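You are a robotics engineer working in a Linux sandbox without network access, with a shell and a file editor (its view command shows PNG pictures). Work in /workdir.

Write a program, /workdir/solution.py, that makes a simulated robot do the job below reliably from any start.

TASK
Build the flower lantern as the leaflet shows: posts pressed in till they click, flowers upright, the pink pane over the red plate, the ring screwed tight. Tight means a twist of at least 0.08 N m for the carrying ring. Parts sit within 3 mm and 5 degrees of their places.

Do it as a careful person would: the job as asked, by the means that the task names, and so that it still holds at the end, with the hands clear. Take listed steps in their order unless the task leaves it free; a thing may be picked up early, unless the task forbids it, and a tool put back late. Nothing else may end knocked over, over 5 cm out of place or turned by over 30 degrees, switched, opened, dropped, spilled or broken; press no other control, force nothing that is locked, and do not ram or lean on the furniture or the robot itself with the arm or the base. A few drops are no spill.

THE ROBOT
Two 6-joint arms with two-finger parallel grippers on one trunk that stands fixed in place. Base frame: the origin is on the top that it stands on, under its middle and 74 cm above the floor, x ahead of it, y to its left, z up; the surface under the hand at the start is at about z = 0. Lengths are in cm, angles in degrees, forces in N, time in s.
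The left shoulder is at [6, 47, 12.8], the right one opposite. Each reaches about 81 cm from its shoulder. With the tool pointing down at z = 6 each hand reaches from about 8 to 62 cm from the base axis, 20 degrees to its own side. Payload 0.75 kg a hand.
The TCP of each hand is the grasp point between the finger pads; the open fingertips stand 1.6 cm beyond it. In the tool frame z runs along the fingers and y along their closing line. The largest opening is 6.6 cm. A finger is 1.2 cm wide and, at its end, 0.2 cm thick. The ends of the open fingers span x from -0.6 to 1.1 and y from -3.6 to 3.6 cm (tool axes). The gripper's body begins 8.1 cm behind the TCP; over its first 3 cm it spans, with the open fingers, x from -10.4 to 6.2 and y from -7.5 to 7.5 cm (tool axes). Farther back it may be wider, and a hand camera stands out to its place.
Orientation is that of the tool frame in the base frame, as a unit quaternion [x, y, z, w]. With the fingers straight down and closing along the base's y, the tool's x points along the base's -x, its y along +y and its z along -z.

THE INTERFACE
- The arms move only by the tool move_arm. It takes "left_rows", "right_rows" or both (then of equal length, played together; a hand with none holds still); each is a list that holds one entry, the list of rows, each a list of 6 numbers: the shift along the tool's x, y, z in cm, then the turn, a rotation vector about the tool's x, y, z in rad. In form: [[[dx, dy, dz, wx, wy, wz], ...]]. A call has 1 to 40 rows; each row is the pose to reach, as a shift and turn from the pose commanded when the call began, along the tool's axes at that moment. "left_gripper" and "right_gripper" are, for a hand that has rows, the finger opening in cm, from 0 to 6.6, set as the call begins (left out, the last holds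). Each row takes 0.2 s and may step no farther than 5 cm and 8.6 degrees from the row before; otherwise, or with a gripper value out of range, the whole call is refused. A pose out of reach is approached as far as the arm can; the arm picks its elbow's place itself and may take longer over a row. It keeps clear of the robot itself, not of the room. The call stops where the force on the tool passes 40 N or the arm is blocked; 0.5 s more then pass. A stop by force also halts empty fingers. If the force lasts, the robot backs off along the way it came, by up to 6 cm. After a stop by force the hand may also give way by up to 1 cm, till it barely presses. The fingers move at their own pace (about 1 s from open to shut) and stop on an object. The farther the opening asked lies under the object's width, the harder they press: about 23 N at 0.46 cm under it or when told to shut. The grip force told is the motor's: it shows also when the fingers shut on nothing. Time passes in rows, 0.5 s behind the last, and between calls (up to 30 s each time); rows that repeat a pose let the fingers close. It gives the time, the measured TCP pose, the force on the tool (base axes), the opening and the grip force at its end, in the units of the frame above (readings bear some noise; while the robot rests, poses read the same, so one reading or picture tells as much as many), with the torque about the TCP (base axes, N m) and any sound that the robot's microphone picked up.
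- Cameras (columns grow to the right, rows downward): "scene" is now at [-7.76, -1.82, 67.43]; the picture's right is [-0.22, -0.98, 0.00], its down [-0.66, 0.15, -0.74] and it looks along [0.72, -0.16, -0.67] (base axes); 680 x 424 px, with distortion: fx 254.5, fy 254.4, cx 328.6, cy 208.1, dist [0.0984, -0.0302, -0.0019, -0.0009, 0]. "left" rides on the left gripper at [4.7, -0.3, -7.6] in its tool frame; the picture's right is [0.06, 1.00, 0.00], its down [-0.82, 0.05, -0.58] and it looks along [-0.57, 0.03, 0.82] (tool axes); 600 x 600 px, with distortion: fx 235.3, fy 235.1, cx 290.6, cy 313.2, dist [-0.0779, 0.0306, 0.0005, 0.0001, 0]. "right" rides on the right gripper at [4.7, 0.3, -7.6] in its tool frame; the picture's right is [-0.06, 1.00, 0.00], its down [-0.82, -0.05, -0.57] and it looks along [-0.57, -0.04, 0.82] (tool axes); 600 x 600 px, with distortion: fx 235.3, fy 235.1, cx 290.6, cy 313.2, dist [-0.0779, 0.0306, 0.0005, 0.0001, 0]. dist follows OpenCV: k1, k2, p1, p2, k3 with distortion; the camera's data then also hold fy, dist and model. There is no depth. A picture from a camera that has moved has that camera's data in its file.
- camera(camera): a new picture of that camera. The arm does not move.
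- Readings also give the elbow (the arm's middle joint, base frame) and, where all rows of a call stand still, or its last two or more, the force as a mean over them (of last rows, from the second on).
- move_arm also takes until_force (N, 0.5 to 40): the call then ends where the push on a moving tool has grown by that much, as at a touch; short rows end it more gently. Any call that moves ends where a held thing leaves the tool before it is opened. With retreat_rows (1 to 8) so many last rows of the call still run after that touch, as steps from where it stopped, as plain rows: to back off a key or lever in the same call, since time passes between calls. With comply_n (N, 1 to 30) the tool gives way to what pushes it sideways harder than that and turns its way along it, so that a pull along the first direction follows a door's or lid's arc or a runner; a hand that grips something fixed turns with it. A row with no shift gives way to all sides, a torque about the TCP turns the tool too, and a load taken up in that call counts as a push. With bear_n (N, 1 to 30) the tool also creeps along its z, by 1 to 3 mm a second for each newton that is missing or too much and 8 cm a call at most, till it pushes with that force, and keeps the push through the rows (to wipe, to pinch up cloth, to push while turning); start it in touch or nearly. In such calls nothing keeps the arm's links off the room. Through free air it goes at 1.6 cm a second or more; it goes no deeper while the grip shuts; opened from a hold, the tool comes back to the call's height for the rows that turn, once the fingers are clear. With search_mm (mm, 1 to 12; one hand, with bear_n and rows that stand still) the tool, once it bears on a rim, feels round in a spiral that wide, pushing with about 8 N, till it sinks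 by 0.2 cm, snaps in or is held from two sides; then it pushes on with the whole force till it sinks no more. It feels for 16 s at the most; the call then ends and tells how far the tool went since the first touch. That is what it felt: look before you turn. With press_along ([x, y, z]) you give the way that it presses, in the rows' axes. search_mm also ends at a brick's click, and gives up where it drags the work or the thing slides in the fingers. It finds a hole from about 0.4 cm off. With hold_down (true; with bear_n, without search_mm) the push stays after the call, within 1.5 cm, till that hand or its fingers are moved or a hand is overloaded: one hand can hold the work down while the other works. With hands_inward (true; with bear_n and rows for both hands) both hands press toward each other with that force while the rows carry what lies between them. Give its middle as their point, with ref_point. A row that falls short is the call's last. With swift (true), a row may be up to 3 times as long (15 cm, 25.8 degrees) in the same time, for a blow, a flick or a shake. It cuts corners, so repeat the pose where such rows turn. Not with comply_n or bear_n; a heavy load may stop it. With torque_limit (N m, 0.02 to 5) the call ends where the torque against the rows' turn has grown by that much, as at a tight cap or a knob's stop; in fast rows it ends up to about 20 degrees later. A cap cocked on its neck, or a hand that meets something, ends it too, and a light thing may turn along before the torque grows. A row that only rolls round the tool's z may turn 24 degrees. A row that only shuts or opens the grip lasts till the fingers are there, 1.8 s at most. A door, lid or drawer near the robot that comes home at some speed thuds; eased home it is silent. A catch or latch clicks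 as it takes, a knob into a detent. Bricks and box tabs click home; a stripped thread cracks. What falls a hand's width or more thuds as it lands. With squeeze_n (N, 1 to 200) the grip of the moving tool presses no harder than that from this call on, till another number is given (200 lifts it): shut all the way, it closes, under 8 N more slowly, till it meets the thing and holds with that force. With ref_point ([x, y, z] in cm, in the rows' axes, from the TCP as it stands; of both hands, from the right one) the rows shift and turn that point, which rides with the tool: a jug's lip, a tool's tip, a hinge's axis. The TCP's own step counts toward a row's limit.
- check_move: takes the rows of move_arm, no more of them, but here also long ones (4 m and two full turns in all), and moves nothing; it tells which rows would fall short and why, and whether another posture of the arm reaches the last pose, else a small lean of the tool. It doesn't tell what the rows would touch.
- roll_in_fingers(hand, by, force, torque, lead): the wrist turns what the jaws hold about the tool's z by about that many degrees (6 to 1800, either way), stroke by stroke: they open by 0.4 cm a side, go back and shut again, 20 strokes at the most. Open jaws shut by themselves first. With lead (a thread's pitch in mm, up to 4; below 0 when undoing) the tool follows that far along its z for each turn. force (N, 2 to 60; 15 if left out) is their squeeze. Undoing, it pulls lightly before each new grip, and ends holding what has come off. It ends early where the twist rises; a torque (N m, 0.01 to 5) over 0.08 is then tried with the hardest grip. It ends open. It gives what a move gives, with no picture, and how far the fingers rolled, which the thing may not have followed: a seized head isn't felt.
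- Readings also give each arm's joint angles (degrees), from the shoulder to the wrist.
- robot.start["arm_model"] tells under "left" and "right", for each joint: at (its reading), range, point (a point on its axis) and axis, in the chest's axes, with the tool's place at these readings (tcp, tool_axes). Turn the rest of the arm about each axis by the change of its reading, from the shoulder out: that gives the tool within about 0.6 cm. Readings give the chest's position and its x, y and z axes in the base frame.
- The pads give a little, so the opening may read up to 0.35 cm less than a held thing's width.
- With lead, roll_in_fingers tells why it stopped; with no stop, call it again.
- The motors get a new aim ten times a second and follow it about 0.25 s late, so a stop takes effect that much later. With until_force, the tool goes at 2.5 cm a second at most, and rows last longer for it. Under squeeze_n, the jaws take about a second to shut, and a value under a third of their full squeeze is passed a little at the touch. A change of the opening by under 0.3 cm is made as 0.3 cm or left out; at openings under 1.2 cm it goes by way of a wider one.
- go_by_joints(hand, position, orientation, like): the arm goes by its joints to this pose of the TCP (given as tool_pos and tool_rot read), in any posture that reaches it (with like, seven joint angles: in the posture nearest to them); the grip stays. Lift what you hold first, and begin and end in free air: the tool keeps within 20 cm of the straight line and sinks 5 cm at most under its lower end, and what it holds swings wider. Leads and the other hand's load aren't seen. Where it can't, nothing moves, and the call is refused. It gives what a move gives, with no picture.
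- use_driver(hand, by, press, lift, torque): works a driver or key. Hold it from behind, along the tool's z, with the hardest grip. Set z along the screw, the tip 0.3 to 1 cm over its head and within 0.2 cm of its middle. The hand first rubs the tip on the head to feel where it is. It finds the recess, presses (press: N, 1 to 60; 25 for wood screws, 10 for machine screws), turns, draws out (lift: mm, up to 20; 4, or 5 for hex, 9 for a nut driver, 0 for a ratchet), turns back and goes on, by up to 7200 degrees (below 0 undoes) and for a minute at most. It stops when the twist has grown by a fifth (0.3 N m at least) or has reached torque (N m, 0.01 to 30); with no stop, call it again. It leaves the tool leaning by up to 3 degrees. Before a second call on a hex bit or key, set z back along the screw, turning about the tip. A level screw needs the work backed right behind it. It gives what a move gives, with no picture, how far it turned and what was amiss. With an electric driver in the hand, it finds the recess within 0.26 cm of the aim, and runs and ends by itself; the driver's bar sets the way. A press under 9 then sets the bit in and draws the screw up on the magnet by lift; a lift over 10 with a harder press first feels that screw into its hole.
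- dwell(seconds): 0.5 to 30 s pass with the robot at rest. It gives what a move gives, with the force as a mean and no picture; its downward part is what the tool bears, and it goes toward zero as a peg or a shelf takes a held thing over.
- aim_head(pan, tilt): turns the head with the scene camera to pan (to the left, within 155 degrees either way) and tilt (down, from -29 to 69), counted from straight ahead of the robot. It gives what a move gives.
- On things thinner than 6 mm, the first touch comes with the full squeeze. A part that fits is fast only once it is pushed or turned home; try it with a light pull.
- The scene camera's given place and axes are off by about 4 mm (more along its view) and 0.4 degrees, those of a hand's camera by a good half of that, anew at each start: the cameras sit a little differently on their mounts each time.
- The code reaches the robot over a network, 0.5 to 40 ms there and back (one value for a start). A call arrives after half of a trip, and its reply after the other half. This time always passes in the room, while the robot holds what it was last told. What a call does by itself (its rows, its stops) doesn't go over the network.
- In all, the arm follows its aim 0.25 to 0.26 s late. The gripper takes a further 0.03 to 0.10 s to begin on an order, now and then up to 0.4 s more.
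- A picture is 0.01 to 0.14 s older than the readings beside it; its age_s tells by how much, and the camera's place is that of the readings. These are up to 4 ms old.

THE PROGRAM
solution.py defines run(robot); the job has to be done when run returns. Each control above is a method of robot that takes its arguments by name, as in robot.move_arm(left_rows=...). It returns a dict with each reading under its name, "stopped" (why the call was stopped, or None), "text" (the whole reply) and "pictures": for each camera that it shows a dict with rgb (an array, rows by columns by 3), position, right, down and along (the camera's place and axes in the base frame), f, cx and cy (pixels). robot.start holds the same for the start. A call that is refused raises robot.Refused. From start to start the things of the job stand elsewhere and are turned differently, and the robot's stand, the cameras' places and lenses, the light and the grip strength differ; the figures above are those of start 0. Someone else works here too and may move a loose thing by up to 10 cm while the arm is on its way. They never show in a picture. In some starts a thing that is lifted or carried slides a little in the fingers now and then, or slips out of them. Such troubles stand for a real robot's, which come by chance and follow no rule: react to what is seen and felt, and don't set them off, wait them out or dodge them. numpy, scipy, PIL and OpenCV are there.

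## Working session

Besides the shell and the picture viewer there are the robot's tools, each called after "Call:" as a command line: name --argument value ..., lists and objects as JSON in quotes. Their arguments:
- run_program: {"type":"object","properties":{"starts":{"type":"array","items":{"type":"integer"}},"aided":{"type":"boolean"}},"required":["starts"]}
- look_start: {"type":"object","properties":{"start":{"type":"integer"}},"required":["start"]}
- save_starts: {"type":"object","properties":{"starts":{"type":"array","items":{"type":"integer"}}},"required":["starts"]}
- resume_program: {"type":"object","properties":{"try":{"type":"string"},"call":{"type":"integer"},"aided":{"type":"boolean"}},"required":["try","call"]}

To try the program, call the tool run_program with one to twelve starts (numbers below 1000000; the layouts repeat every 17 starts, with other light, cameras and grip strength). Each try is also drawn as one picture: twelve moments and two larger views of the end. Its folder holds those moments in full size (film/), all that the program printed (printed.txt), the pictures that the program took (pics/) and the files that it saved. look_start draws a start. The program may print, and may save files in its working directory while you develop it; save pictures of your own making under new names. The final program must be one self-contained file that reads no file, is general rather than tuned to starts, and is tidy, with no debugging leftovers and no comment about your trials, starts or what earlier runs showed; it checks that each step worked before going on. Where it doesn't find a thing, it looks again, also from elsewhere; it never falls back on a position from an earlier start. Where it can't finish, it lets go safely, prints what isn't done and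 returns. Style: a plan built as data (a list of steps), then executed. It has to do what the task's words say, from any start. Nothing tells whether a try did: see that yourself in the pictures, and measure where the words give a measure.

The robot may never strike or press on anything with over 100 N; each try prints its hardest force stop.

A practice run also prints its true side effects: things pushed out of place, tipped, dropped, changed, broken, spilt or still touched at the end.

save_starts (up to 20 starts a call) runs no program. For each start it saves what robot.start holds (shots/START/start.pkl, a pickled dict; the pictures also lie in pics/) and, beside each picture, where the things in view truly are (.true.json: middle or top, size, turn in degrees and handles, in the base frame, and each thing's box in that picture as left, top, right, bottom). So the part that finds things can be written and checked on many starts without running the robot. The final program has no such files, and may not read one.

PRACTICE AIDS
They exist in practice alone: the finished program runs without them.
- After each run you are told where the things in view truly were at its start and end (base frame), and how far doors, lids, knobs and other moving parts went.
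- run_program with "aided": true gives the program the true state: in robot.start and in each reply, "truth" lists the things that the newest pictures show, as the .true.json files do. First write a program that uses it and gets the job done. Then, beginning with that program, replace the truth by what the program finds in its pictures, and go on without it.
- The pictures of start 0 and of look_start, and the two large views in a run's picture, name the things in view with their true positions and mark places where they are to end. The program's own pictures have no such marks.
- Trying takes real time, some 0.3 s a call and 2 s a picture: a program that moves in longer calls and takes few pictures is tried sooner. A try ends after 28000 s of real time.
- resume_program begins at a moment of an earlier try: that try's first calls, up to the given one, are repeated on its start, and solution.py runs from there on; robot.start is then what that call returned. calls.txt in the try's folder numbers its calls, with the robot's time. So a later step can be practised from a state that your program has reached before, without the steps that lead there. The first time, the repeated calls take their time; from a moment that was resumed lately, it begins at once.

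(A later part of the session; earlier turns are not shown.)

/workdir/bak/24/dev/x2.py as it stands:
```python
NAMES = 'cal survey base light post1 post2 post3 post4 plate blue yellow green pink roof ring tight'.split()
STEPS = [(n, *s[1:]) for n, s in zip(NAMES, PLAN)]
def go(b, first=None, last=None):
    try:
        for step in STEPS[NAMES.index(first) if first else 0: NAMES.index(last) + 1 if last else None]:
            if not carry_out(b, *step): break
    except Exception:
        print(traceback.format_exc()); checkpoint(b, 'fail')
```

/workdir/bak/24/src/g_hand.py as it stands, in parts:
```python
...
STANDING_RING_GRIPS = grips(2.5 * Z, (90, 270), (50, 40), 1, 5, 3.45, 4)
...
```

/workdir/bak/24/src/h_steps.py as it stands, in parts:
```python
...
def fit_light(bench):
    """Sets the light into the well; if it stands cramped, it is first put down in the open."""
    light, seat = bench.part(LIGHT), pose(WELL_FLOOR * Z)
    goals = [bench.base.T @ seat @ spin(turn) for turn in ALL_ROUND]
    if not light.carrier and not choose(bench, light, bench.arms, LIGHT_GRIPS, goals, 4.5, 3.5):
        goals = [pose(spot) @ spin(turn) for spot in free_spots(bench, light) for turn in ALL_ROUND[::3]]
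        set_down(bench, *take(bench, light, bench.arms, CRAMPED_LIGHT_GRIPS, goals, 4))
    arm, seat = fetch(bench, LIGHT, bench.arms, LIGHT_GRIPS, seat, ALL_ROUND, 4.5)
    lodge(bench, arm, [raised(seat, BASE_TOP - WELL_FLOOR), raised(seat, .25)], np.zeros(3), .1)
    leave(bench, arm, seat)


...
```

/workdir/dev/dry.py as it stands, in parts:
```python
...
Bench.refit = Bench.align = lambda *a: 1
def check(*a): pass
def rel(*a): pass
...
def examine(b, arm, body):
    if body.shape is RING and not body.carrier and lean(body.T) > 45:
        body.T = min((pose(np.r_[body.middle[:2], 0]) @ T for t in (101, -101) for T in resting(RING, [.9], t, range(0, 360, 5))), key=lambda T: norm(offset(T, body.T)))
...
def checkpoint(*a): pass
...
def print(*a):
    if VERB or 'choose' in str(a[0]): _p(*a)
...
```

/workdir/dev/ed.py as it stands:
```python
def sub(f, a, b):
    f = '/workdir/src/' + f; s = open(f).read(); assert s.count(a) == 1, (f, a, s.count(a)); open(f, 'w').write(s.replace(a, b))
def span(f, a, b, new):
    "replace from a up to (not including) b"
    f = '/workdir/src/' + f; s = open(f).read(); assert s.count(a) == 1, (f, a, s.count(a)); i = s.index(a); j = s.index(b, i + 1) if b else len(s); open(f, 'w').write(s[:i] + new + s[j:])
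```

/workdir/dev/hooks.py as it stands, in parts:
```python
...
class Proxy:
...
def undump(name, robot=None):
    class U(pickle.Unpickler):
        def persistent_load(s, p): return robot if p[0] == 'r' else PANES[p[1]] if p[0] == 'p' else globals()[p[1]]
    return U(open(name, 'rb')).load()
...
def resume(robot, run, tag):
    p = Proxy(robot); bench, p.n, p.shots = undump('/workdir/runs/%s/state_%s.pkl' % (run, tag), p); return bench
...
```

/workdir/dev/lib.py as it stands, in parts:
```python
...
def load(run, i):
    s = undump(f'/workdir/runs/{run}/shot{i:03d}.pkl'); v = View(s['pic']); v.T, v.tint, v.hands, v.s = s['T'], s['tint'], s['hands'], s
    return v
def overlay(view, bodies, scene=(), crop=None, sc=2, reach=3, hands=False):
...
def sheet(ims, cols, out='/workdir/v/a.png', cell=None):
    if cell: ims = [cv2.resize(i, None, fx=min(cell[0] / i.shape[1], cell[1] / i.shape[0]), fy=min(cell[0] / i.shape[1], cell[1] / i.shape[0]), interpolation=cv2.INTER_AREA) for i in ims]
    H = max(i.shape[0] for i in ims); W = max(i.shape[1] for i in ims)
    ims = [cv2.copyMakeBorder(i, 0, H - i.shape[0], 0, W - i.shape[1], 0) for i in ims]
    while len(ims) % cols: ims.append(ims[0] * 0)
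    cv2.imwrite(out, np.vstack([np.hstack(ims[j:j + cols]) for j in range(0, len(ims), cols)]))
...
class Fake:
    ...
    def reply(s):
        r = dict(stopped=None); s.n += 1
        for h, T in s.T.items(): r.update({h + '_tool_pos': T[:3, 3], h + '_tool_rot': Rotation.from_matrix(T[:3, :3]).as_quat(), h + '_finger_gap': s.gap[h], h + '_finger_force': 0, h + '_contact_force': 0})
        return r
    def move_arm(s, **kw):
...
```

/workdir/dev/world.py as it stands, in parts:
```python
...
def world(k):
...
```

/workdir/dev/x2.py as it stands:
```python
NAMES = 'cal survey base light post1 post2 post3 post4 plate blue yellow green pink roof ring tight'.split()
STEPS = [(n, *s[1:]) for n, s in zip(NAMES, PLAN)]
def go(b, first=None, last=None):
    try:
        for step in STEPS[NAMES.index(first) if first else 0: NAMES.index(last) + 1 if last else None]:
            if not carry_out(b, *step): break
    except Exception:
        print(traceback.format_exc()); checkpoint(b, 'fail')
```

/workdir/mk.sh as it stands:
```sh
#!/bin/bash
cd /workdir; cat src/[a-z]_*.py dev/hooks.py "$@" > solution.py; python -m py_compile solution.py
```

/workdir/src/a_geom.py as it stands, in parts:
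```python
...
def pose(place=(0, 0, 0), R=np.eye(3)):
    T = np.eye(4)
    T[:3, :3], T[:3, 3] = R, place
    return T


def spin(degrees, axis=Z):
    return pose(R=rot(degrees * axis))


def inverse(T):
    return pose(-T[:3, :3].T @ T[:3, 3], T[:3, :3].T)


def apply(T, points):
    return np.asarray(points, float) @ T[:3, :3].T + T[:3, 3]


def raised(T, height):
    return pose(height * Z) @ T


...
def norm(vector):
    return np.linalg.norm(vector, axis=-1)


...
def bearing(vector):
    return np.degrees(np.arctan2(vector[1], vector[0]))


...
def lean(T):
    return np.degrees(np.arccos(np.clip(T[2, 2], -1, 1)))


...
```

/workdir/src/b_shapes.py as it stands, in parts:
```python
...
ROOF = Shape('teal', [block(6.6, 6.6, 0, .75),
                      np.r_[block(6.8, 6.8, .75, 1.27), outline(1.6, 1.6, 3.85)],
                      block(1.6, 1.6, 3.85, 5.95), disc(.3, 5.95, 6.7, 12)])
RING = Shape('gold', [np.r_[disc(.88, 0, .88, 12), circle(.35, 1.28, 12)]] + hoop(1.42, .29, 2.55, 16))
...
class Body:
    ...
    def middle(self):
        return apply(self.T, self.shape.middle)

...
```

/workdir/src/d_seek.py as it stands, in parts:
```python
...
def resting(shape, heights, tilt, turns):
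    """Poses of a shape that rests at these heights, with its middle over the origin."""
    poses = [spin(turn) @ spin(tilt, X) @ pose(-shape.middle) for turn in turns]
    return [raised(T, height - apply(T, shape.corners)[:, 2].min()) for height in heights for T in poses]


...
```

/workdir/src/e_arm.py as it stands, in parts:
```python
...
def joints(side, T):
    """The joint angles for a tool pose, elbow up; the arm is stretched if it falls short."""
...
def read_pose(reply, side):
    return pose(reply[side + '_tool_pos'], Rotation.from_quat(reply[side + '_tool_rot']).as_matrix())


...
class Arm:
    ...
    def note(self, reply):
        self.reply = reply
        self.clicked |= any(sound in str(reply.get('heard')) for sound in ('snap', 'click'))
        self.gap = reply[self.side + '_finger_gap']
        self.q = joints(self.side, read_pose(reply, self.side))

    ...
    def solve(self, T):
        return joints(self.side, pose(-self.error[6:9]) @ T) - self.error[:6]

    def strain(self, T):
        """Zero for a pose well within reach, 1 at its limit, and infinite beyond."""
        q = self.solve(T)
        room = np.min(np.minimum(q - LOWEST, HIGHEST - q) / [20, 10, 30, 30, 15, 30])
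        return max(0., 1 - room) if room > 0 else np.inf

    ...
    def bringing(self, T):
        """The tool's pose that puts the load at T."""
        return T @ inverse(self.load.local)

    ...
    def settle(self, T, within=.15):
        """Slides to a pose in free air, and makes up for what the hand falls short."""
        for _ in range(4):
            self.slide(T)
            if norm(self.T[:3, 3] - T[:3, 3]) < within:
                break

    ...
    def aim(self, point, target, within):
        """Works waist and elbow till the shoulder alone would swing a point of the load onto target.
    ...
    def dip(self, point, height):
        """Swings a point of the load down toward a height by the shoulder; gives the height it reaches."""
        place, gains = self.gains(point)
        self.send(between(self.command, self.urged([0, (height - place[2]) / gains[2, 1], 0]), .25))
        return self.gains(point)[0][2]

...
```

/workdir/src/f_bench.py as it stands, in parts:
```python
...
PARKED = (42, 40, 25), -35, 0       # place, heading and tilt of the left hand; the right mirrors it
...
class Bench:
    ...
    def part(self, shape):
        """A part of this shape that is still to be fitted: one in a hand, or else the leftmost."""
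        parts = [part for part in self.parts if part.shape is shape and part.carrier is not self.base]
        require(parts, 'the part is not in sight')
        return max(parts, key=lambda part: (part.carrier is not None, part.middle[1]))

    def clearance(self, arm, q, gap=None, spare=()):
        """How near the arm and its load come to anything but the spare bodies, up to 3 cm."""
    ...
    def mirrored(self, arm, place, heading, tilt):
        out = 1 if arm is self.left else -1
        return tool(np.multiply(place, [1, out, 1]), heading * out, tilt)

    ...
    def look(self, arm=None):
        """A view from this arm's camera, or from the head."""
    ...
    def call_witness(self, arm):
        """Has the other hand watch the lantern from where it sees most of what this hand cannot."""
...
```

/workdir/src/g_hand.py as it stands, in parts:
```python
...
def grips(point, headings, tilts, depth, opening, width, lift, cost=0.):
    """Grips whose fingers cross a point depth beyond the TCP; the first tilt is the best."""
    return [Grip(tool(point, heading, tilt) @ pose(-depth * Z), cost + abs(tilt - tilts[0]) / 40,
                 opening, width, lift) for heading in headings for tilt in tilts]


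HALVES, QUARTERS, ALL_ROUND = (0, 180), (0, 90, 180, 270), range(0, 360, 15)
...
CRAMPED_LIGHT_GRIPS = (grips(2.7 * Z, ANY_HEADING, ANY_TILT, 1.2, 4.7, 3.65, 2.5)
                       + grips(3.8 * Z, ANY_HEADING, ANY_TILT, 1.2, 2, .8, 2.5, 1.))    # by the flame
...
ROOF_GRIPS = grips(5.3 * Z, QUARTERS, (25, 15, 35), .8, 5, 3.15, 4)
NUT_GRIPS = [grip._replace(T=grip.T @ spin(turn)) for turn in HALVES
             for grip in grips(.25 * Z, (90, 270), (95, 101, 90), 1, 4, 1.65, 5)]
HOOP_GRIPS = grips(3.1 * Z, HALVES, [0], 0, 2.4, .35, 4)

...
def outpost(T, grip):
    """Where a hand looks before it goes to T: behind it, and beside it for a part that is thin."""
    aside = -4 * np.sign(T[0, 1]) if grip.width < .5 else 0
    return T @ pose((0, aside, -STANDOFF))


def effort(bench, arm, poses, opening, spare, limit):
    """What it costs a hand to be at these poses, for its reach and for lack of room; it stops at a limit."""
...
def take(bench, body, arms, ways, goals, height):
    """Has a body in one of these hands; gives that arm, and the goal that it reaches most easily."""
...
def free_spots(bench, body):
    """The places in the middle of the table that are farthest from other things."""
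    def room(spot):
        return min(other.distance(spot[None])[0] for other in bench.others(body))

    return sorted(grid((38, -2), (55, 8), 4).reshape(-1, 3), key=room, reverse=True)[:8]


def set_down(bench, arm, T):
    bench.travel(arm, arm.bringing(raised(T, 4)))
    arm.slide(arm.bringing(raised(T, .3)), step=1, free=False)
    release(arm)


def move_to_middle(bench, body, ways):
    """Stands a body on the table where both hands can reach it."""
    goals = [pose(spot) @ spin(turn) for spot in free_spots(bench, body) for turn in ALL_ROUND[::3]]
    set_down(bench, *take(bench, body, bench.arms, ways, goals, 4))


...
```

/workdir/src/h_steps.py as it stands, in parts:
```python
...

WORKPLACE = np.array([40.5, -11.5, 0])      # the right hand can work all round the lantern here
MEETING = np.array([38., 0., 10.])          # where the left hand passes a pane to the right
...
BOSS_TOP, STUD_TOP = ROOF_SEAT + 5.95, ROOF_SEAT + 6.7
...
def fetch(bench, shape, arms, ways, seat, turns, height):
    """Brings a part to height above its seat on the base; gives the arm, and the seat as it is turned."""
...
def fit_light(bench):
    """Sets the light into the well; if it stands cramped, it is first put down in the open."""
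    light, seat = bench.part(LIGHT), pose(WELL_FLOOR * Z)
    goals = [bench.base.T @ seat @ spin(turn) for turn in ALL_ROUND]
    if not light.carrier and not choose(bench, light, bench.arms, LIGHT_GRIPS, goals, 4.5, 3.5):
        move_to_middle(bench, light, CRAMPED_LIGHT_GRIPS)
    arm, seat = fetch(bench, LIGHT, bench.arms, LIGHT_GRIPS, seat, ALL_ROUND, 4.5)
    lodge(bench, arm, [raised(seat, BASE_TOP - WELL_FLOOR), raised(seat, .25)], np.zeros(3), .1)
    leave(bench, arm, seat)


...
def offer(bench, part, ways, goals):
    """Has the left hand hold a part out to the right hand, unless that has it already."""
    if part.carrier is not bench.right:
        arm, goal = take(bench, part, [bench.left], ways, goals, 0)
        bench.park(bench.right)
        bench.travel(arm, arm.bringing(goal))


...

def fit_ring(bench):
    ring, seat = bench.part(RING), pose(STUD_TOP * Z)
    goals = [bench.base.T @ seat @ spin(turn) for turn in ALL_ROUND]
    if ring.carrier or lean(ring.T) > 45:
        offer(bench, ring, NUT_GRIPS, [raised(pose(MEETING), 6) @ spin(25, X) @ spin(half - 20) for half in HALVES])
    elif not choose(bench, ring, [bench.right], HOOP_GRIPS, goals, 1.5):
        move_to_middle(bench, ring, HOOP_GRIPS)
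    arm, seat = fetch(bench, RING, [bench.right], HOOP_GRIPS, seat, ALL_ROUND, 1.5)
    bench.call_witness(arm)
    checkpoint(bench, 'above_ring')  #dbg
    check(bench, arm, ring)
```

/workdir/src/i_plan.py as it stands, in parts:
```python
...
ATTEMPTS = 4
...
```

```bash
cd /workdir && cat > /tmp/e.py <<'E'
exec(open('/workdir/dev/ed.py').read())
sub('g_hand.py', "NUT_GRIPS =", "STANDING_RING_GRIPS = grips(2.55 * Z, (90, 270), (50, 40), 1, 5, 3.1, 4)\nNUT_GRIPS =")
sub('h_steps.py', "WORKPLACE = np.array([40.5, -11.5, 0])", "WORKPLACE = np.array([39.3, -11.5, 0])")
E
python /tmp/e.py; cat > /tmp/a.py <<'E'
exec(open('/workdir/dev/world.py').read())
b=undump('/workdir/runs/023_start7/state_roof.pkl', Proxy(Fake(7)))[0]
b.left.error[:]=0; b.right.error[:]=0
b.base.T=pose((39.3,-10.5,0))
ring=b.part(RING); res=[]
R=b.right; L=b.left
for x,y,z,tilt,head,sp in itertools.product((36,42),(0,-6,4),(16,22,28),(25,45,65),(-20,-45),(0,-30,30)):
    T=pose((x,y,z))@spin(head)@spin(tilt,X)@spin(sp)
    best=None
    for g in NUT_GRIPS:
        if abs(lean(g.T)-85)>1: continue
        Tl=T@g.T
        sl=L.strain(Tl)
        if sl>.7: continue
        L.q=L.solve(Tl); L.gap=1.7; ring.T=T
        R.q=R.solve(b.mirrored(R,*PARKED))
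        cl=b.clearance(L,L.q,spare=[ring,R])
        if cl<2.5: continue
        cs=[]
        for gr in HOOP_GRIPS:
            Tr=T@gr.T; poses=Tr,outpost(Tr,gr)
            cs.append((effort(b,R,poses,2.4,[ring],9), max(map(R.strain,poses))))
        res.append((min(cs)[0]+sl,round(sl,2),np.round(min(cs),2),(x,y,z,tilt,head,sp), g.T[:3,0].round(1), g.T[:3,2].round(1)))
res.sort(key=lambda r:r[0])
for r in res[:40]: print(r)
E
time python /tmp/a.py
```

```text
(np.float64(1.8547167878357087), 0.0, array([1.85, 0.  ]), (36, 0, 16, 25, -45, 30), array([0. , 0.1, 1. ]), array([-0. , -1. ,  0.1]))
(np.float64(1.85471678783571), 0.0, array([1.85, 0.  ]), (36, 0, 16, 25, -45, 30), array([-0. , -0.1, -1. ]), array([-0. , -1. ,  0.1]))
(np.float64(1.8547167878357294), 0.0, array([1.85, 0.  ]), (42, 0, 16, 25, -45, 30), array([-0. , -0.1, -1. ]), array([-0. , -1. ,  0.1]))
(np.float64(1.8547167878357294), 0.0, array([1.85, 0.  ]), (42, 0, 16, 25, -45, 30), array([0. , 0.1, 1. ]), array([-0. , -1. ,  0.1]))
(np.float64(1.854716787835748), 0.0, array([1.85, 0.  ]), (36, 4, 22, 45, -20, 30), array([-0. , -0.1, -1. ]), array([-0. , -1. ,  0.1]))
(np.float64(1.8547167878357493), 0.0, array([1.85, 0.  ]), (36, 4, 28, 45, -20, 0), array([-0. , -0.1, -1. ]), array([-0. , -1. ,  0.1]))
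(np.float64(1.8547167878357504), 0.0, array([1.85, 0.  ]), (36, 0, 22, 45, -45, 30), array([-0. , -0.1, -1. ]), array([-0. , -1. ,  0.1]))
(np.float64(1.8547167878357504), 0.0, array([1.85, 0.  ]), (36, 0, 22, 45, -45, 30), array([0. , 0.1, 1. ]), array([-0. , -1. ,  0.1]))
(np.float64(1.8547167878357504), 0.0, array([1.85, 0.  ]), (36, -6, 28, 25, -20, 0), array([-0. , -0.1, -1. ]), array([-0. , -1. ,  0.1]))
(np.float64(1.8547167878357536), 0.0, array([1.85, 0.  ]), (42, 0, 16, 25, -20, 0), array([0. , 0.1, 1. ]), array([-0. , -1. ,  0.1]))
(np.float64(1.8547167878357655), 0.0, array([1.85, 0.  ]), (36, -6, 28, 45, -20, 30), array([0. , 0.1, 1. ]), array([-0. , -1. ,  0.1]))
(np.float64(1.854716787835768), 0.0, array([1.85, 0.  ]), (36, 0, 22, 45, -20, 0), array([-0. , -0.1, -1. ]), array([-0. , -1. ,  0.1]))
(np.float64(1.854716787835768), 0.0, array([1.85, 0.  ]), (36, 0, 22, 45, -20, 0), array([0. , 0.1, 1. ]), array([-0. , -1. ,  0.1]))
(np.float64(1.8547167878357687), 0.0, array([1.85, 0.  ]), (36, 0, 28, 45, -20, 30), array([-0. , -0.1, -1. ]), array([-0. , -1. ,  0.1]))
(np.float64(1.8547167878357687), 0.0, array([1.85, 0.  ]), (36, 0, 28, 45, -20, 30), array([0. , 0.1, 1. ]), array([-0. , -1. ,  0.1]))
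(np.float64(1.8547167878357687), 0.0, array([1.85, 0.  ]), (36, -6, 22, 25, -45, 30), array([0. , 0.1, 1. ]), array([-0. , -1. ,  0.1]))
(np.float64(1.8547167878357687), 0.0, array([1.85, 0.  ]), (36, 4, 28, 45, -20, 0), array([0. , 0.1, 1. ]), array([-0. , -1. ,  0.1]))
(np.float64(1.8547167878357687), 0.0, array([1.85, 0.  ]), (42, 4, 22, 45, -20, 30), array([-0. , -0.1, -1. ]), array([-0. , -1. ,  0.1]))
(np.float64(1.8547167878357687), 0.0, array([1.85, 0.  ]), (42, 4, 22, 45, -20, 30), array([0. , 0.1, 1. ]), array([-0. , -1. ,  0.1]))
(np.float64(1.854716787835769), 0.0, array([1.85, 0.  ]), (36, -6, 28, 25, -20, 0), array([0. , 0.1, 1. ]), array([-0. , -1. ,  0.1]))
(np.float64(1.8547167878357698), 0.0, array([1.85, 0.  ]), (42, -6, 28, 45, -20, 30), array([-0. , -0.1, -1. ]), array([-0. , -1. ,  0.1]))
(np.float64(1.8547167878357704), 0.0, array([1.85, 0.  ]), (36, -6, 22, 25, -45, 30), array([-0. , -0.1, -1. ]), array([-0. , -1. ,  0.1]))
(np.float64(1.8547167878357704), 0.0, array([1.85, 0.  ]), (42, -6, 28, 45, -20, 30), array([0. , 0.1, 1. ]), array([-0. , -1. ,  0.1]))
(np.float64(1.8547167878357715), 0.0, array([1.85, 0.  ]), (36, 0, 16, 45, -20, 0), array([-0. , -0.1, -1. ]), array([-0. , -1. ,  0.1]))
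(np.float64(1.8547167878357715), 0.0, array([1.85, 0.  ]), (36, 0, 16, 45, -20, 0), array([0. , 0.1, 1. ]), array([-0. , -1. ,  0.1]))
(np.float64(1.8547167878357715), 0.0, array([1.85, 0.  ]), (36, 4, 16, 25, -45, 30), array([-0. , -0.1, -1. ]), array([-0. , -1. ,  0.1]))
(np.float64(1.8547167878357715), 0.0, array([1.85, 0.  ]), (36, 4, 16, 25, -45, 30), array([0. , 0.1, 1. ]), array([-0. , -1. ,  0.1]))
(np.float64(1.8547167878357715), 0.0, array([1.85, 0.  ]), (42, 0, 22, 45, -45, 30), array([0. , 0.1, 1. ]), array([-0. , -1. ,  0.1]))
(np.float64(1.8547167878357722), 0.0, array([1.85, 0.  ]), (36, 0, 22, 25, -45, 30), array([0. , 0.1, 1. ]), array([-0. , -1. ,  0.1]))
(np.float64(1.8547167878357722), 0.0, array([1.85, 0.  ]), (36, 4, 16, 25, -20, 0), array([0. , 0.1, 1. ]), array([-0. , -1. ,  0.1]))
(np.float64(1.8547167878357729), 0.0, array([1.85, 0.  ]), (42, 0, 16, 25, -20, 0), array([-0. , -0.1, -1. ]), array([-0. , -1. ,  0.1]))
(np.float64(1.8547167878357729), 0.0, array([1.85, 0.  ]), (42, 0, 22, 45, -45, 30), array([-0. , -0.1, -1. ]), array([-0. , -1. ,  0.1]))
(np.float64(1.8547167878357764), 0.0, array([1.85, 0.  ]), (36, 4, 16, 25, -45, 0), array([-0. , -0.1, -1. ]), array([-0. , -1. ,  0.1]))
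(np.float64(1.8547167878357844), 0.0, array([1.85, 0.  ]), (36, 4, 16, 45, -45, 30), array([0. , 0.1, 1. ]), array([-0. , -1. ,  0.1]))
(np.float64(1.8547167878357862), 0.0, array([1.85, 0.  ]), (36, 4, 16, 25, -45, 0), array([0. , 0.1, 1. ]), array([-0. , -1. ,  0.1]))
(np.float64(1.8547167878357866), 0.0, array([1.85, 0.  ]), (36, 4, 22, 45, -20, 30), array([0. , 0.1, 1. ]), array([-0. , -1. ,  0.1]))
(np.float64(1.8547167878357873), 0.0, array([1.85, 0.  ]), (36, 4, 28, 65, -45, 30), array([0. , 0.1, 1. ]), array([-0. , -1. ,  0.1]))
(np.float64(1.8547167878357873), 0.0, array([1.85, 0.  ]), (42, -6, 22, 25, -45, 30), array([-0. , -0.1, -1. ]), array([-0. , -1. ,  0.1]))
(np.float64(1.8547167878357873), 0.0, array([1.85, 0.  ]), (42, -6, 22, 25, -45, 30), array([0. , 0.1, 1. ]), array([-0. , -1. ,  0.1]))
(np.float64(1.8547167878357873), 0.0, array([1.85, 0.  ]), (42, 4, 22, 45, -45, 30), array([0. , 0.1, 1. ]), array([-0. , -1. ,  0.1]))
real	0m20.515s
user	0m20.100s
sys	0m0.137s
```

```bash
cd /workdir && cat > /tmp/e.py <<'E'
exec(open('/workdir/dev/ed.py').read())
sub('g_hand.py', "grips(.25 * Z, (90, 270), (95, 101, 90), 1, 4, 1.65, 5)", "grips(.2 * Z, (90, 270), (95, 101, 90), 1, 4, 1.65, 5)")
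sub('g_hand.py', "HOOP_GRIPS = grips(3.1 * Z", "HOOP_GRIPS = grips(3.2 * Z")
span('g_hand.py', "def move_to_middle(", "def check(", "")
sub('h_steps.py', """        move_to_middle(bench, light, CRAMPED_LIGHT_GRIPS)
""", """        goals = [pose(spot) @ spin(turn) for spot in free_spots(bench, light) for turn in ALL_ROUND[::3]]
        set_down(bench, *take(bench, light, bench.arms, CRAMPED_LIGHT_GRIPS, goals, 4))
""")
span('h_steps.py', "def fit_ring(bench):", None, '''def fit_ring(bench):
    ring = bench.part(RING)
    if not ring.carrier and lean(ring.T) < 45:
        place = np.r_[ring.middle[:2], ring.bottom]
        goals = [pose(place) @ T for tilt in (90, -90) for T in resting(RING, [0], tilt, ALL_ROUND)]
        set_down(bench, *take(bench, ring, [bench.left], STANDING_RING_GRIPS, goals, 4))
        examine(bench, bench.left, ring)
    held_out = raised(pose(MEETING), 9) @ spin(-30) @ spin(35, X)
    offer(bench, ring, NUT_GRIPS, [held_out @ spin(10 + half) for half in HALVES])
    arm, seat = fetch(bench, RING, [bench.right], HOOP_GRIPS, pose(STUD_TOP * Z), ALL_ROUND, 1.2)
    bench.call_witness(arm)
    checkpoint(bench, 'above_ring')  #dbg
    check(bench, arm, ring)
''')
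E
python /tmp/e.py; python dev/dry.py 0 7 2>&1 | grep -A12 "^roof\|TROUBLE.*hold"; cat > dev/r1.py <<'E'
def run(robot):
    k = RUNS[round(robot.start['clock'])] if False else None
E
cat runs/023_start4/calls.txt | sed -n '468,473p'
```

```text
roof calls 15 rows 102 cpu 1.7
  choose left cost 1.46 tilt 50 heading -4
  choose left cost 0.97 tilt 50 heading -4
  choose left cost 0.84 tilt 6 heading 15
  choose left cost 0.34 tilt 6 heading 15
  choose right cost 2.82 tilt 35 heading -22
  choose right cost 2.32 tilt 35 heading -22
  witness [-6.21 23.18 29.  ] tilt 60 faceon 0.97 [-42.68   5.6   90.89 -52.76  44.17  35.97] gap 5.1
ring calls 31 rows 247 cpu 4.9
start 7
  choose right cost 0.78 tilt 20 heading 25
  choose right cost 0.28 tilt 20 heading 25
base calls 11 rows 50 cpu 0.6
--
roof calls 15 rows 100 cpu 1.4
  choose left cost 0.71 tilt 6 heading -24
  choose left cost 0.23 tilt 6 heading -25
  choose right cost 2.97 tilt 35 heading -22
  choose right cost 2.47 tilt 35 heading -22
  witness [-6.21 23.18 29.  ] tilt 60 faceon 0.97 [-41.61   4.19  92.91 -53.4   44.01  36.91] gap 5.1
ring calls 20 rows 162 cpu 2.7
468 827.2 s move_arm
469 828.5 s move_arm
470 828.5 s camera
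471 829.1 s camera
472 835.5 s move_arm
473 841.7 s move_arm
```

```bash
cd /workdir && cat >> dev/hooks.py <<'E'
def auto(robot, *cands):
    "resume the candidate (run, tag) that fits robot.start"
    st = robot.start; best = None
    for run, tag in cands:
        b, n, shots = undump('/workdir/runs/%s/state_%s.pkl' % (run, tag))
        d = 99
        if 'right_tool_pos' in st: d = sum(abs(joints(a.side, read_pose(st, a.side)) - a.q).sum() for a in b.arms)
        elif os.path.exists('/workdir/runs/%s/shot%03d.pkl' % (run, shots - 1)):
            s = undump('/workdir/runs/%s/shot%03d.pkl' % (run, shots - 1))
            if s['cam'] in st['pictures']: d = norm(np.subtract(s['pic']['position'], st['pictures'][s['cam']]['position']))
        if best is None or d < best[0]: best = d, run, tag
    print('resuming', best); return resume(robot, *best[1:])
E
cat > dev/r1.py <<'E'
def run(robot):
    b = auto(robot, *[('023_start%d' % k, 'roof') for k in (4, 7, 11, 0)])
    global ATTEMPTS; ATTEMPTS = 2
    go(b, 'ring', 'ring')
E
./mk.sh dev/x2.py dev/r1.py
```

```text
(no output)
```

Call:
resume_program --try "023_start7" --call 428 --aided true

```text
start 7: the program ran to its end; ended at 782 s after 24 calls; force stops 0; side effects: ln ring is still touched; picture: runs/024_start7/film.png
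truly, at the start (base frame, cm): lantern base middle [49.9, -3.7, 1.2], turned -155.0 degrees; flameless votive light middle [46.8, 45.3, 2.5], turned 129.0 degrees; blue flower pane middle [43.1, 19.0, 6.5], turned 90.0 degrees; yellow flower pane middle [55.9, 19.0, 6.5], turned 90.0 degrees; green flower pane middle [36.7, 19.0, 6.5], turned 90.0 degrees; pink flower pane middle [49.5, 19.0, 6.5], turned 90.0 degrees; lantern roof middle [52.5, -29.8, 4.3], turned -180.0 degrees; grooved corner post middle [37.3, -40.9, 7.5], turned 87.0 degrees; grooved corner post middle [37.6, -35.3, 7.5], turned 87.0 degrees; grooved corner post middle [38.0, -29.7, 7.5], turned 87.0 degrees; grooved corner post middle [38.3, -24.1, 7.5], turned 87.0 degrees; carrying ring middle [51.0, 31.5, 1.5], turned -114.0 degrees; flower lantern leaflet middle [18.3, -2.3, 13.3], turned 85.0 degrees; post rack board middle [46.8, -33.0, 1.2], turned 87.0 degrees
truly, at the end (base frame, cm): lantern base middle [40.1, -10.7, 1.2], turned -91.0 degrees; yellow flower pane middle [40.2, -6.1, 8.0], turned -1.0 degrees; pink flower pane middle [35.4, -10.6, 8.0], turned 89.0 degrees; lantern roof middle [40.1, -10.9, 16.6], turned 180.0 degrees; grooved corner post middle [35.4, -15.4, 7.6], turned 90.0 degrees; grooved corner post middle [35.5, -6.0, 7.6], turned 89.0 degrees; grooved corner post middle [44.9, -6.1, 7.6], turned 89.0 degrees; carrying ring middle [40.1, -10.5, 23.7], turned 29.0 degrees; flower lantern leaflet middle [18.3, -2.3, 13.3], turned 85.0 degrees; post rack board middle [46.8, -33.0, 1.2], turned 87.0 degrees; pane rack board middle [46.5, 24.0, 1.4], turned 90.0 degrees
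```

```bash
cd /workdir && cat runs/024_start7/log.txt; cat > /tmp/a.py <<'E'
exec(open('/workdir/dev/lib.py').read())
run=sys.argv[1]; ims=[]
for i in map(int,sys.argv[2:]):
    v=load(run,i); th=v.s['things']; r=[t for t in th if t.shape is RING]+[t for t in th if t.shape is ROOF]
    ims.append(overlay(v,r,th,sc=1.3,hands=True))
sheet(ims,2)
E
ls runs/024_start7; cp /tmp/a.py dev/show_ring.py
```

```text
resuming (np.float64(2.5401262751276663), '023_start7', 'roof')
  choose left cost 0.72 tilt 6 heading -26
  refit gold [100] [0.81 0.81 0.83] [-0.32 -0.02  0.81  0.22  0.31  1.51]
  examine 100 trust 0.83 gold [53.03 30.82  1.87] yaw -114.1 lean 100.9 | true c [51.0, 31.5, 1.5] yaw -114.0 tilt 101 foot [0.2, 2.9] dxy [0.12 0.17]
  choose left cost 0.36 tilt 6 heading -24
  at grasp [-0.08  0.04 -0.1   0.3   0.13  0.32]
  gap 1.7 33.2 [-0.11  0.04 -0.12  0.56  0.18 -0.02]
  choose right cost 3.02 tilt 36 heading -22
  refit gold [101] [0.85] [0.16 0.09 0.16 0.97 0.37 1.14]
  examine 101 trust 0.85 gold [37.99  0.18 19.42] yaw -21.3 lean 36.3 | true c [36.4, -1.3, 21.2] yaw -21.0 tilt 36 foot [18.8, 23.6] dxy [0.98 0.38]
  choose right cost 2.75 tilt 36 heading -21
  at grasp [ 0.01  0.11  0.04  0.06  0.11 -0.08]
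  gap 0.51 33.2 [ 0.06  0.1   0.06  0.04 -0.   -0.12]
== above_ring call 450 clock 781 real 986 cpu 6
  refit wood [102] [0.97] [ 0.09 -0.    0.05  0.44  0.21  0.63]
  refit wood [103] [0.59 0.95] [ 0.56  0.14  0.16 -0.36 -0.81 -0.7 ]
  refit gold [102, 103] [0.92] [ 0.03  0.18  0.42  0.45 -0.71 -0.47]
  joint 0.96
  rel gold [-0.02  0.12 22.37] lean 1.3 err [-0.02 -0.08 -0.13] tilt 0 foot [21.5, 25.8] base [40.1, -10.7, 1.2] -91.0
== ring call 452 clock 781 real 995 cpu 10
calls.txt
film
film.png
log.txt
pics
printed.txt
shot100.pkl
shot101.pkl
shot102.pkl
shot103.pkl
solution.py
state_above_ring.pkl
state_ring.pkl
```

```bash
cd /workdir && python dev/show_ring.py 024_start7 100 101 102 103 && cat > dev/r2.py <<'E'
def status(b, tag):
    a = b.right; b.look(b.left)
    t = {x['name']: x for x in b.robot.truth}
    r, ba, ro = t.get('carrying ring'), t.get('lantern base'), t.get('lantern roof')
    print(tag, 'q', a.q, 'wind', a.wind, 'F', a.reply['right_contact_force'], 'M', a.reply['right_wrist_torque'], 'gap', a.gap, 'tcp', a.T[:3, 3])
    print('      ring', r and (r['centre'], r['yaw'], r['tilt'], r['foot_top_z']), 'roof', ro and (ro['centre'], ro['yaw']), 'base', ba and (ba['centre'], ba['yaw']))
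def roll(a, by, step=20, **opt):
    n = int(np.ceil(abs(by) / step)); q0 = a.q[5]
    rows = [[0, 0, 0, 0, 0, np.radians(by * (k + 1) / n)] for k in range(n)]
    a.note(a.robot.move_arm(right_rows=[rows], **opt))
    print('   roll', by, opt, 'went', a.q[5] - q0, '|', a.reply['text'][:300].split('\n')[0])
    a.command = a.q.copy() if a.reply['stopped'] else a.command + np.eye(6)[5] * by
def run(robot):
    b = auto(robot, ('024_start7', 'ring'))
    a = b.right; ring = a.load; base = b.base
    print('in hand', ring.local)
    status(b, 'start')
    roll(a, -100 - a.q[5]); status(b, 'rolled back')
    check(b, a, ring)
    seat = pose(STUD_TOP * Z) @ spin(bearing((inverse(base.T) @ ring.T)[:3, 0]))
    for _ in range(2):
        a.settle(a.bringing(raised(base.T @ seat, .7))); check(b, a, ring)
    status(b, 'above')
    target = apply(base.T @ seat, np.zeros(3))
    a.aim(np.zeros(3), target, .06); status(b, 'aimed')
    for push in (.2, .5):
        print('dip', a.dip(np.zeros(3), target[2] - push) - target[2]); status(b, 'dipped')
    check(b, a, ring)
    checkpoint(b, 'on_stud')
    for k in range(4):
        roll(a, 45); status(b, 'turned')
    checkpoint(b, 'turned')
E
./mk.sh dev/x2.py dev/r2.py
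```

```text
(no output)
```

View /workdir/v/a.png

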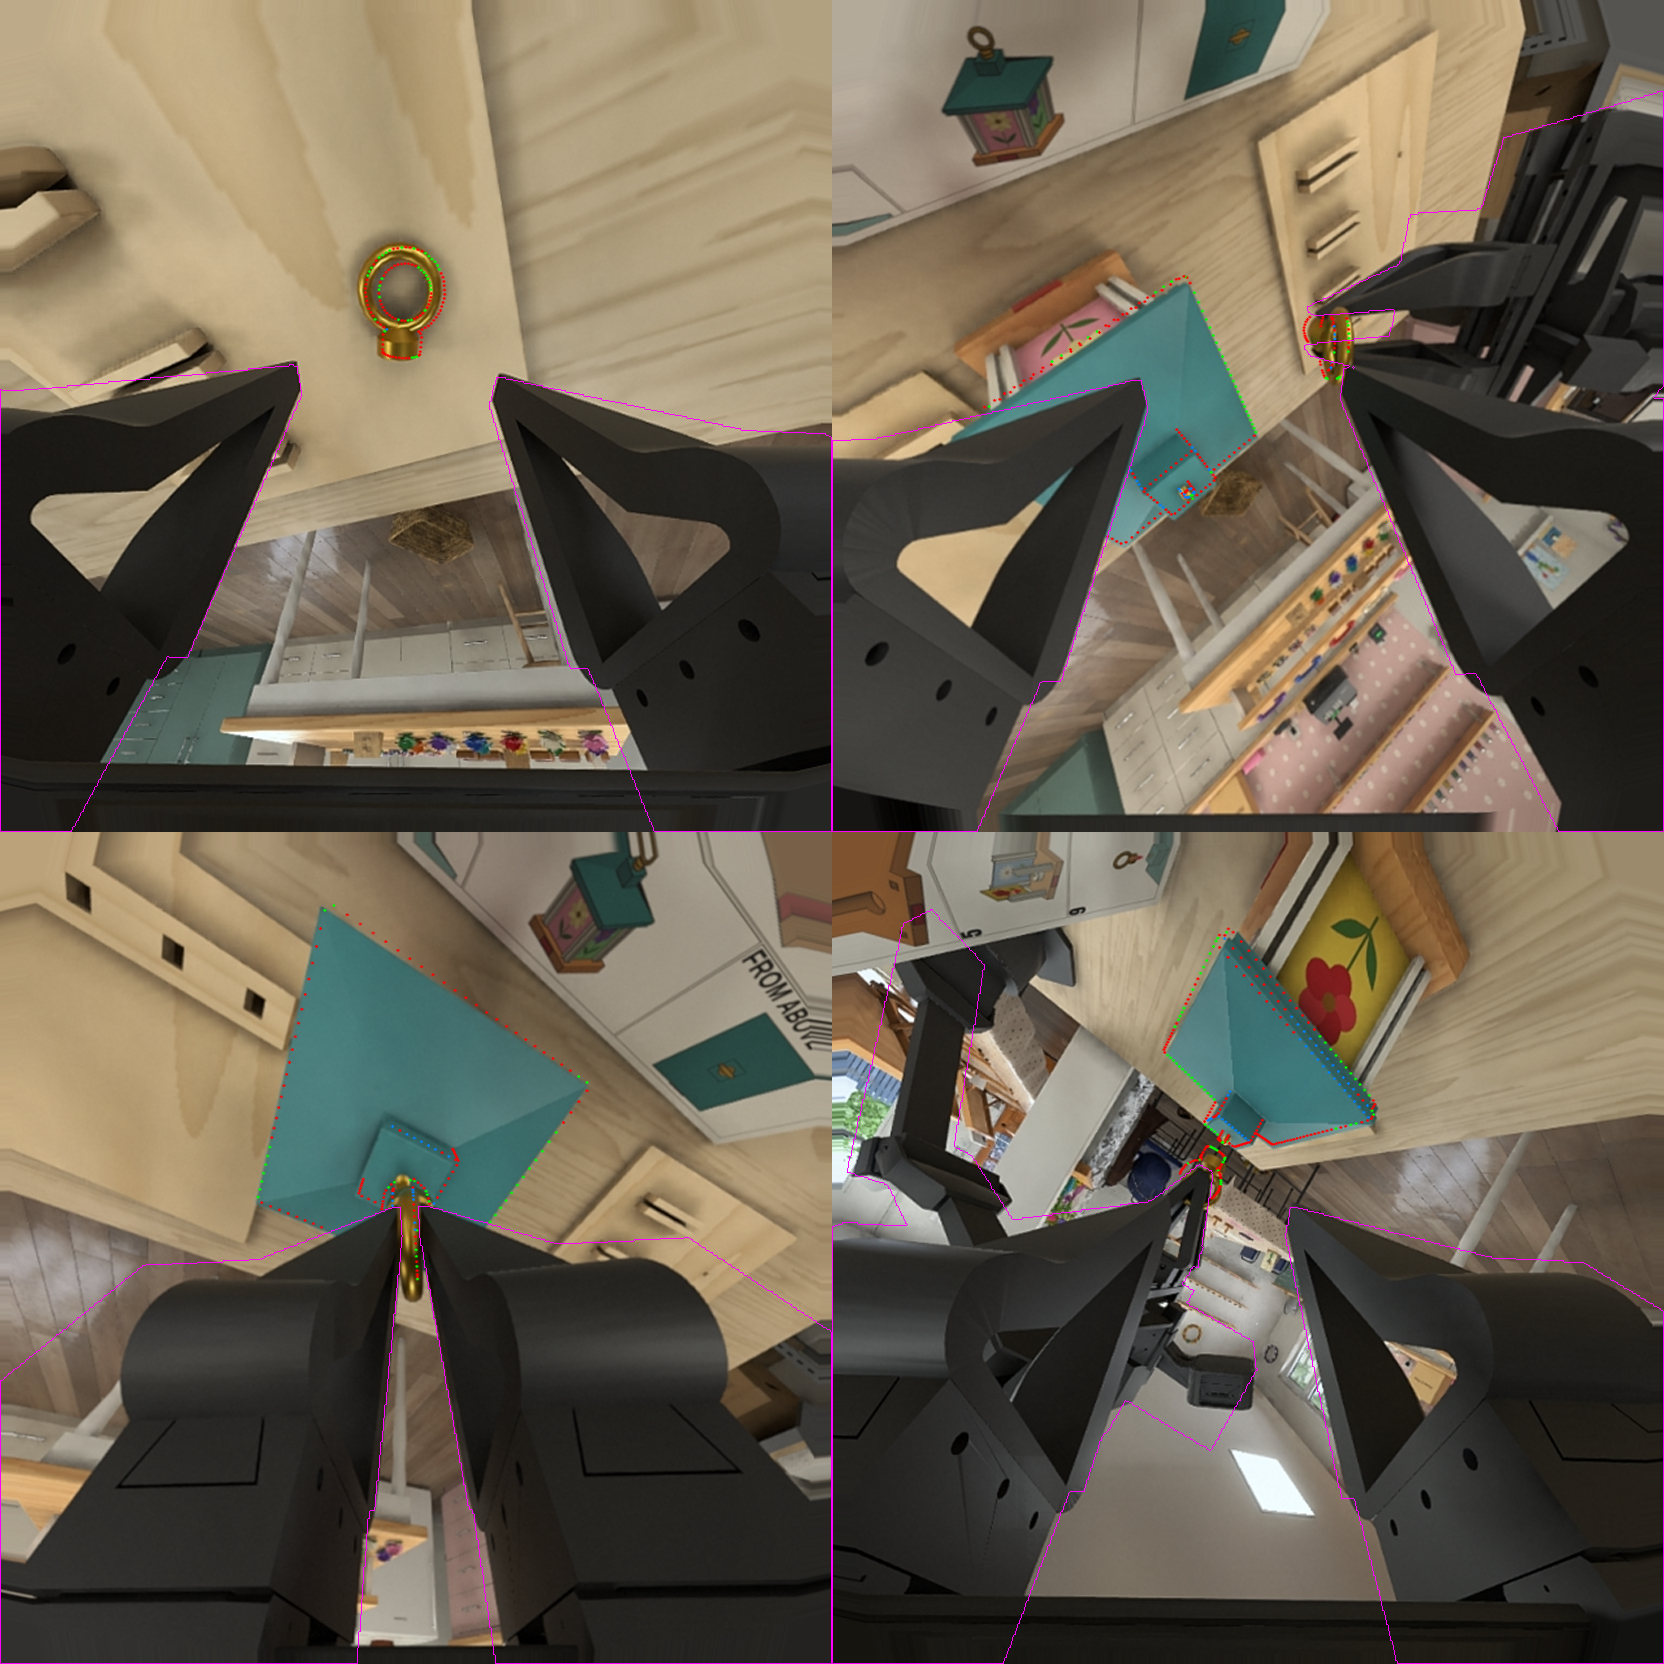

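Call:
resume_program --try "024_start7" --call 452 --aided true

```text
start 7: the program ran to its end; ended at 815 s after 34 calls; force stops 0; side effects: ln ring is still touched; picture: runs/025_start7/film.png
truly, at the start (base frame, cm): lantern base middle [49.9, -3.7, 1.2], turned -155.0 degrees; flameless votive light middle [46.8, 45.3, 2.5], turned 129.0 degrees; blue flower pane middle [43.1, 19.0, 6.5], turned 90.0 degrees; yellow flower pane middle [55.9, 19.0, 6.5], turned 90.0 degrees; green flower pane middle [36.7, 19.0, 6.5], turned 90.0 degrees; pink flower pane middle [49.5, 19.0, 6.5], turned 90.0 degrees; lantern roof middle [52.5, -29.8, 4.3], turned -180.0 degrees; grooved corner post middle [37.3, -40.9, 7.5], turned 87.0 degrees; grooved corner post middle [37.6, -35.3, 7.5], turned 87.0 degrees; grooved corner post middle [38.0, -29.7, 7.5], turned 87.0 degrees; grooved corner post middle [38.3, -24.1, 7.5], turned 87.0 degrees; carrying ring middle [51.0, 31.5, 1.5], turned -114.0 degrees; flower lantern leaflet middle [18.3, -2.3, 13.3], turned 85.0 degrees; post rack board middle [46.8, -33.0, 1.2], turned 87.0 degrees
truly, at the end (base frame, cm): lantern base middle [40.1, -10.7, 1.2], turned -91.0 degrees; yellow flower pane middle [40.2, -6.1, 8.0], turned -1.0 degrees; pink flower pane middle [35.4, -10.6, 8.0], turned 89.0 degrees; lantern roof middle [40.1, -10.8, 16.6], turned 180.0 degrees; grooved corner post middle [35.4, -15.4, 7.6], turned 90.0 degrees; grooved corner post middle [35.5, -6.0, 7.6], turned 89.0 degrees; grooved corner post middle [44.9, -6.1, 7.6], turned 89.0 degrees; carrying ring middle [40.6, -10.9, 22.1], turned -37.0 degrees; flower lantern leaflet middle [18.3, -2.3, 13.3], turned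 85.0 degrees; post rack board middle [46.8, -33.0, 1.2], turned 87.0 degrees; pane rack board middle [46.5, 24.0, 1.4], turned 90.0 degrees
```

```bash
cd /workdir && cat runs/025_start7/log.txt
```

```text
resuming (np.float64(1.7122436077033436), '024_start7', 'ring')
in hand [[-1.   -0.01  0.01 -0.08]
 [-0.01  1.   -0.    0.02]
 [-0.01 -0.   -1.    2.76]
 [ 0.    0.    0.    1.  ]]
start q [ 45.25  30.42  42.09   5.47 104.93  14.1 ] wind [ 0.03  1.11 -0.9  -0.19  0.49  0.01] F [-10.4, -10.3, -7.5] M [-0.03, -0.06, -0.04] gap 0.51 tcp [ 40.66 -10.56  24.36]
      ring ([40.1, -10.5, 23.7], 29.0, 0, [21.5, 25.8]) roof ([40.1, -10.9, 16.6], 180.0) base ([40.1, -10.7, 1.2], -91.0)
   roll -114.09501171793954 {} went -113.6668752309554 | clock: 783.9
rolled back q [ 45.3   31.09  40.88   5.49 105.83 -99.57] wind [-0.02  0.45  0.31 -0.21 -0.41 -0.42] F [-14.3, -15.2, -10.4] M [0.13, -0.18, -0.03] gap 0.51 tcp [ 40.66 -10.49  24.39]
      ring ([40.3, -10.5, 23.7], 143.0, 1, [21.5, 25.9]) roof ([40.1, -10.9, 16.6], 180.0) base ([40.1, -10.7, 1.2], -91.0)
  refit wood [106] [0.93] [ 0.02  0.02  0.04 -0.07 -0.3  -0.14]
  refit wood [107] [0.57 0.94] [ 0.57  0.09  0.1  -0.37 -0.6  -0.45]
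  refit gold [106, 107] [0.9] [-0.16  0.14  0.07  0.45  0.17 -0.79]
  joint 0.92
  rel gold [-0.09  0.23 22.41] lean 1.2 err [-0.29  0.03 -0.09] tilt 1 foot [21.5, 25.9] base [40.1, -10.7, 1.2] -91.0
  refit wood [108] [0.93] [-0.01 -0.01 -0.04  0.02 -0.   -0.04]
  refit wood [109] [0.69 0.95] [ 0.57  0.09  0.17 -0.37 -0.48 -0.48]
  refit gold [108, 109] [0.93] [-0.01  0.02 -0.    0.24  0.08  0.  ]
  joint 0.93
  rel gold [ 0.15 -0.25 21.43] lean 0.8 err [-0.25  0.05 -0.07] tilt 2 foot [20.5, 24.9] base [40.1, -10.7, 1.2] -91.0
  refit wood [110] [0.96] [-0.   -0.01  0.05 -0.    0.04 -0.02]
  refit wood [111] [0.6  0.95] [ 0.56  0.11  0.11 -0.36 -0.51 -0.37]
  refit gold [110, 111] [0.94] [ 0.01 -0.01  0.05 -0.03  0.13 -0.08]
  joint 0.93
  rel gold [ 0.22 -0.28 21.45] lean 0.6 err [-0.18  0.02 -0.05] tilt 2 foot [20.5, 25.0] base [40.1, -10.7, 1.2] -91.0
above q [  44.92   30.27   44.24    4.19  103.62 -100.01] wind [ 0.43 -1.47  1.42 -0.3  -0.79  0.23] F [13.8, 14.8, 5.2] M [0.26, -0.05, 0.0] gap 0.51 tcp [ 41.17 -11.06  23.41]
      ring ([40.5, -11.1, 22.8], 143.0, 2, [20.5, 25.0]) roof ([40.1, -10.9, 16.6], 180.0) base ([40.1, -10.7, 1.2], -91.0)
    aim [0.32 0.24 0.49] [ 0.43 -1.47  1.42]
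    aim [-0.1   0.42 -0.11] [ 0.02 -0.38 -0.54]
    aim [-0.1   0.6  -0.26] [-0.24 -0.34 -0.64]
    aim [-0.02  0.6  -0.1 ] [-0.18 -0.46 -0.48]
    aim [-0.    0.61 -0.09] [-0.18 -0.3  -0.83]
    aim [ 0.01  0.61 -0.07] [-0.17 -0.34 -0.83]
aimed q [ 45.46  29.14  46.26   3.82 102.64 -99.78] wind [-0.15 -0.34 -0.77  0.07  0.19 -0.01] F [-1.4, -2.5, -7.2] M [0.16, -0.2, 0.01] gap 0.51 tcp [ 40.72 -11.04  23.36]
      ring ([40.4, -11.1, 22.6], 143.0, 2, [20.4, 24.9]) roof ([40.1, -10.9, 16.6], 180.0) base ([40.1, -10.7, 1.2], -91.0)
dip 0.027344138085261704
dipped q [ 45.46  30.14  45.76   3.7  102.86 -99.7 ] wind [-0.16  0.77 -0.26  0.19 -0.03 -0.08] F [-13.7, -13.6, -8.4] M [0.17, -0.16, 0.0] gap 0.51 tcp [ 40.9  -10.9   22.77]
      ring ([40.5, -11.0, 22.1], 143.0, 3, [19.8, 24.3]) roof ([40.1, -10.9, 16.6], 180.0) base ([40.1, -10.7, 1.2], -91.0)
dip -0.0026661536345073955
dipped q [ 45.44  30.23  45.65   3.65 102.72 -99.74] wind [-0.13  1.32 -0.16  0.24  0.12 -0.04] F [6.9, 6.0, 12.5] M [-0.36, 0.2, -0.03] gap 0.51 tcp [ 40.99 -10.86  22.74]
      ring ([40.6, -10.9, 22.1], 143.0, 3, [19.8, 24.3]) roof ([40.1, -10.8, 16.6], 180.0) base ([40.1, -10.7, 1.2], -91.0)
  refit wood [116] [0.91] [-0.03  0.05 -0.02  0.09  0.12  0.03]
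  refit wood [117] [0.63 0.94] [ 0.59  0.06  0.11 -0.37 -0.62 -0.43]
  refit gold [116, 117] [0.9] [-0.01 -0.    0.02 -0.75  0.68  0.28]
  joint 0.94
  rel gold [ 0.3  -0.18 20.81] lean 1.5 err [-0.2   0.02 -0.09] tilt 3 foot [19.8, 24.3] base [40.1, -10.7, 1.2] -91.0
== on_stud call 478 clock 806 real 162 cpu 18
   roll 45 {} went 45.04517064890227 | clock: 811.0
turned q [ 45.42  30.43  45.33   3.65 103.04 -55.  ] wind [-0.11  1.12  0.16  0.24 -0.2   0.22] F [-10.0, -10.4, -1.3] M [0.08, -0.22, -0.02] gap 0.51 tcp [ 41.   -10.88  22.73]
      ring ([40.6, -11.0, 22.1], 98.0, 2, [19.9, 24.3]) roof ([40.1, -10.8, 16.6], 180.0) base ([40.1, -10.7, 1.2], -91.0)
   roll 45 {} went 44.91030002480475 | clock: 812.2
turned q [ 45.39  30.6   45.03   3.67 103.12 -10.09] wind [-0.09  0.95  0.47  0.22 -0.28  0.31] F [3.5, 4.2, 10.5] M [-0.12, 0.01, 0.02] gap 0.51 tcp [ 41.06 -10.84  22.74]
      ring ([40.6, -11.0, 22.1], 53.0, 0, [19.9, 24.2]) roof ([40.1, -10.8, 16.6], 180.0) base ([40.1, -10.7, 1.2], -91.0)
   roll 45 {} went 44.92461957203477 | clock: 813.4
turned q [ 45.36  30.33  45.49   3.54 102.94  34.83] wind [-0.06  1.23  0.01  0.35 -0.1   0.38] F [-2.4, -3.1, 6.2] M [-0.16, 0.07, 0.01] gap 0.51 tcp [ 41.05 -10.95  22.74]
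      ring ([40.5, -11.0, 22.1], 8.0, 2, [19.9, 24.3]) roof ([40.1, -10.8, 16.6], 180.0) base ([40.1, -10.7, 1.2], -91.0)
   roll 45 {} went 45.22192119953875 | clock: 814.6
turned q [ 45.34  30.24  45.61   3.66 102.75  80.05] wind [-0.03  1.31 -0.12  0.24  0.08  0.16] F [0.8, -0.3, 7.0] M [-0.15, -0.01, -0.01] gap 0.51 tcp [ 41.05 -10.92  22.75]
      ring ([40.6, -10.9, 22.1], -37.0, 4, [19.8, 24.4]) roof ([40.1, -10.8, 16.6], 180.0) base ([40.1, -10.7, 1.2], -91.0)
== turned call 486 clock 815 real 192 cpu 18
```

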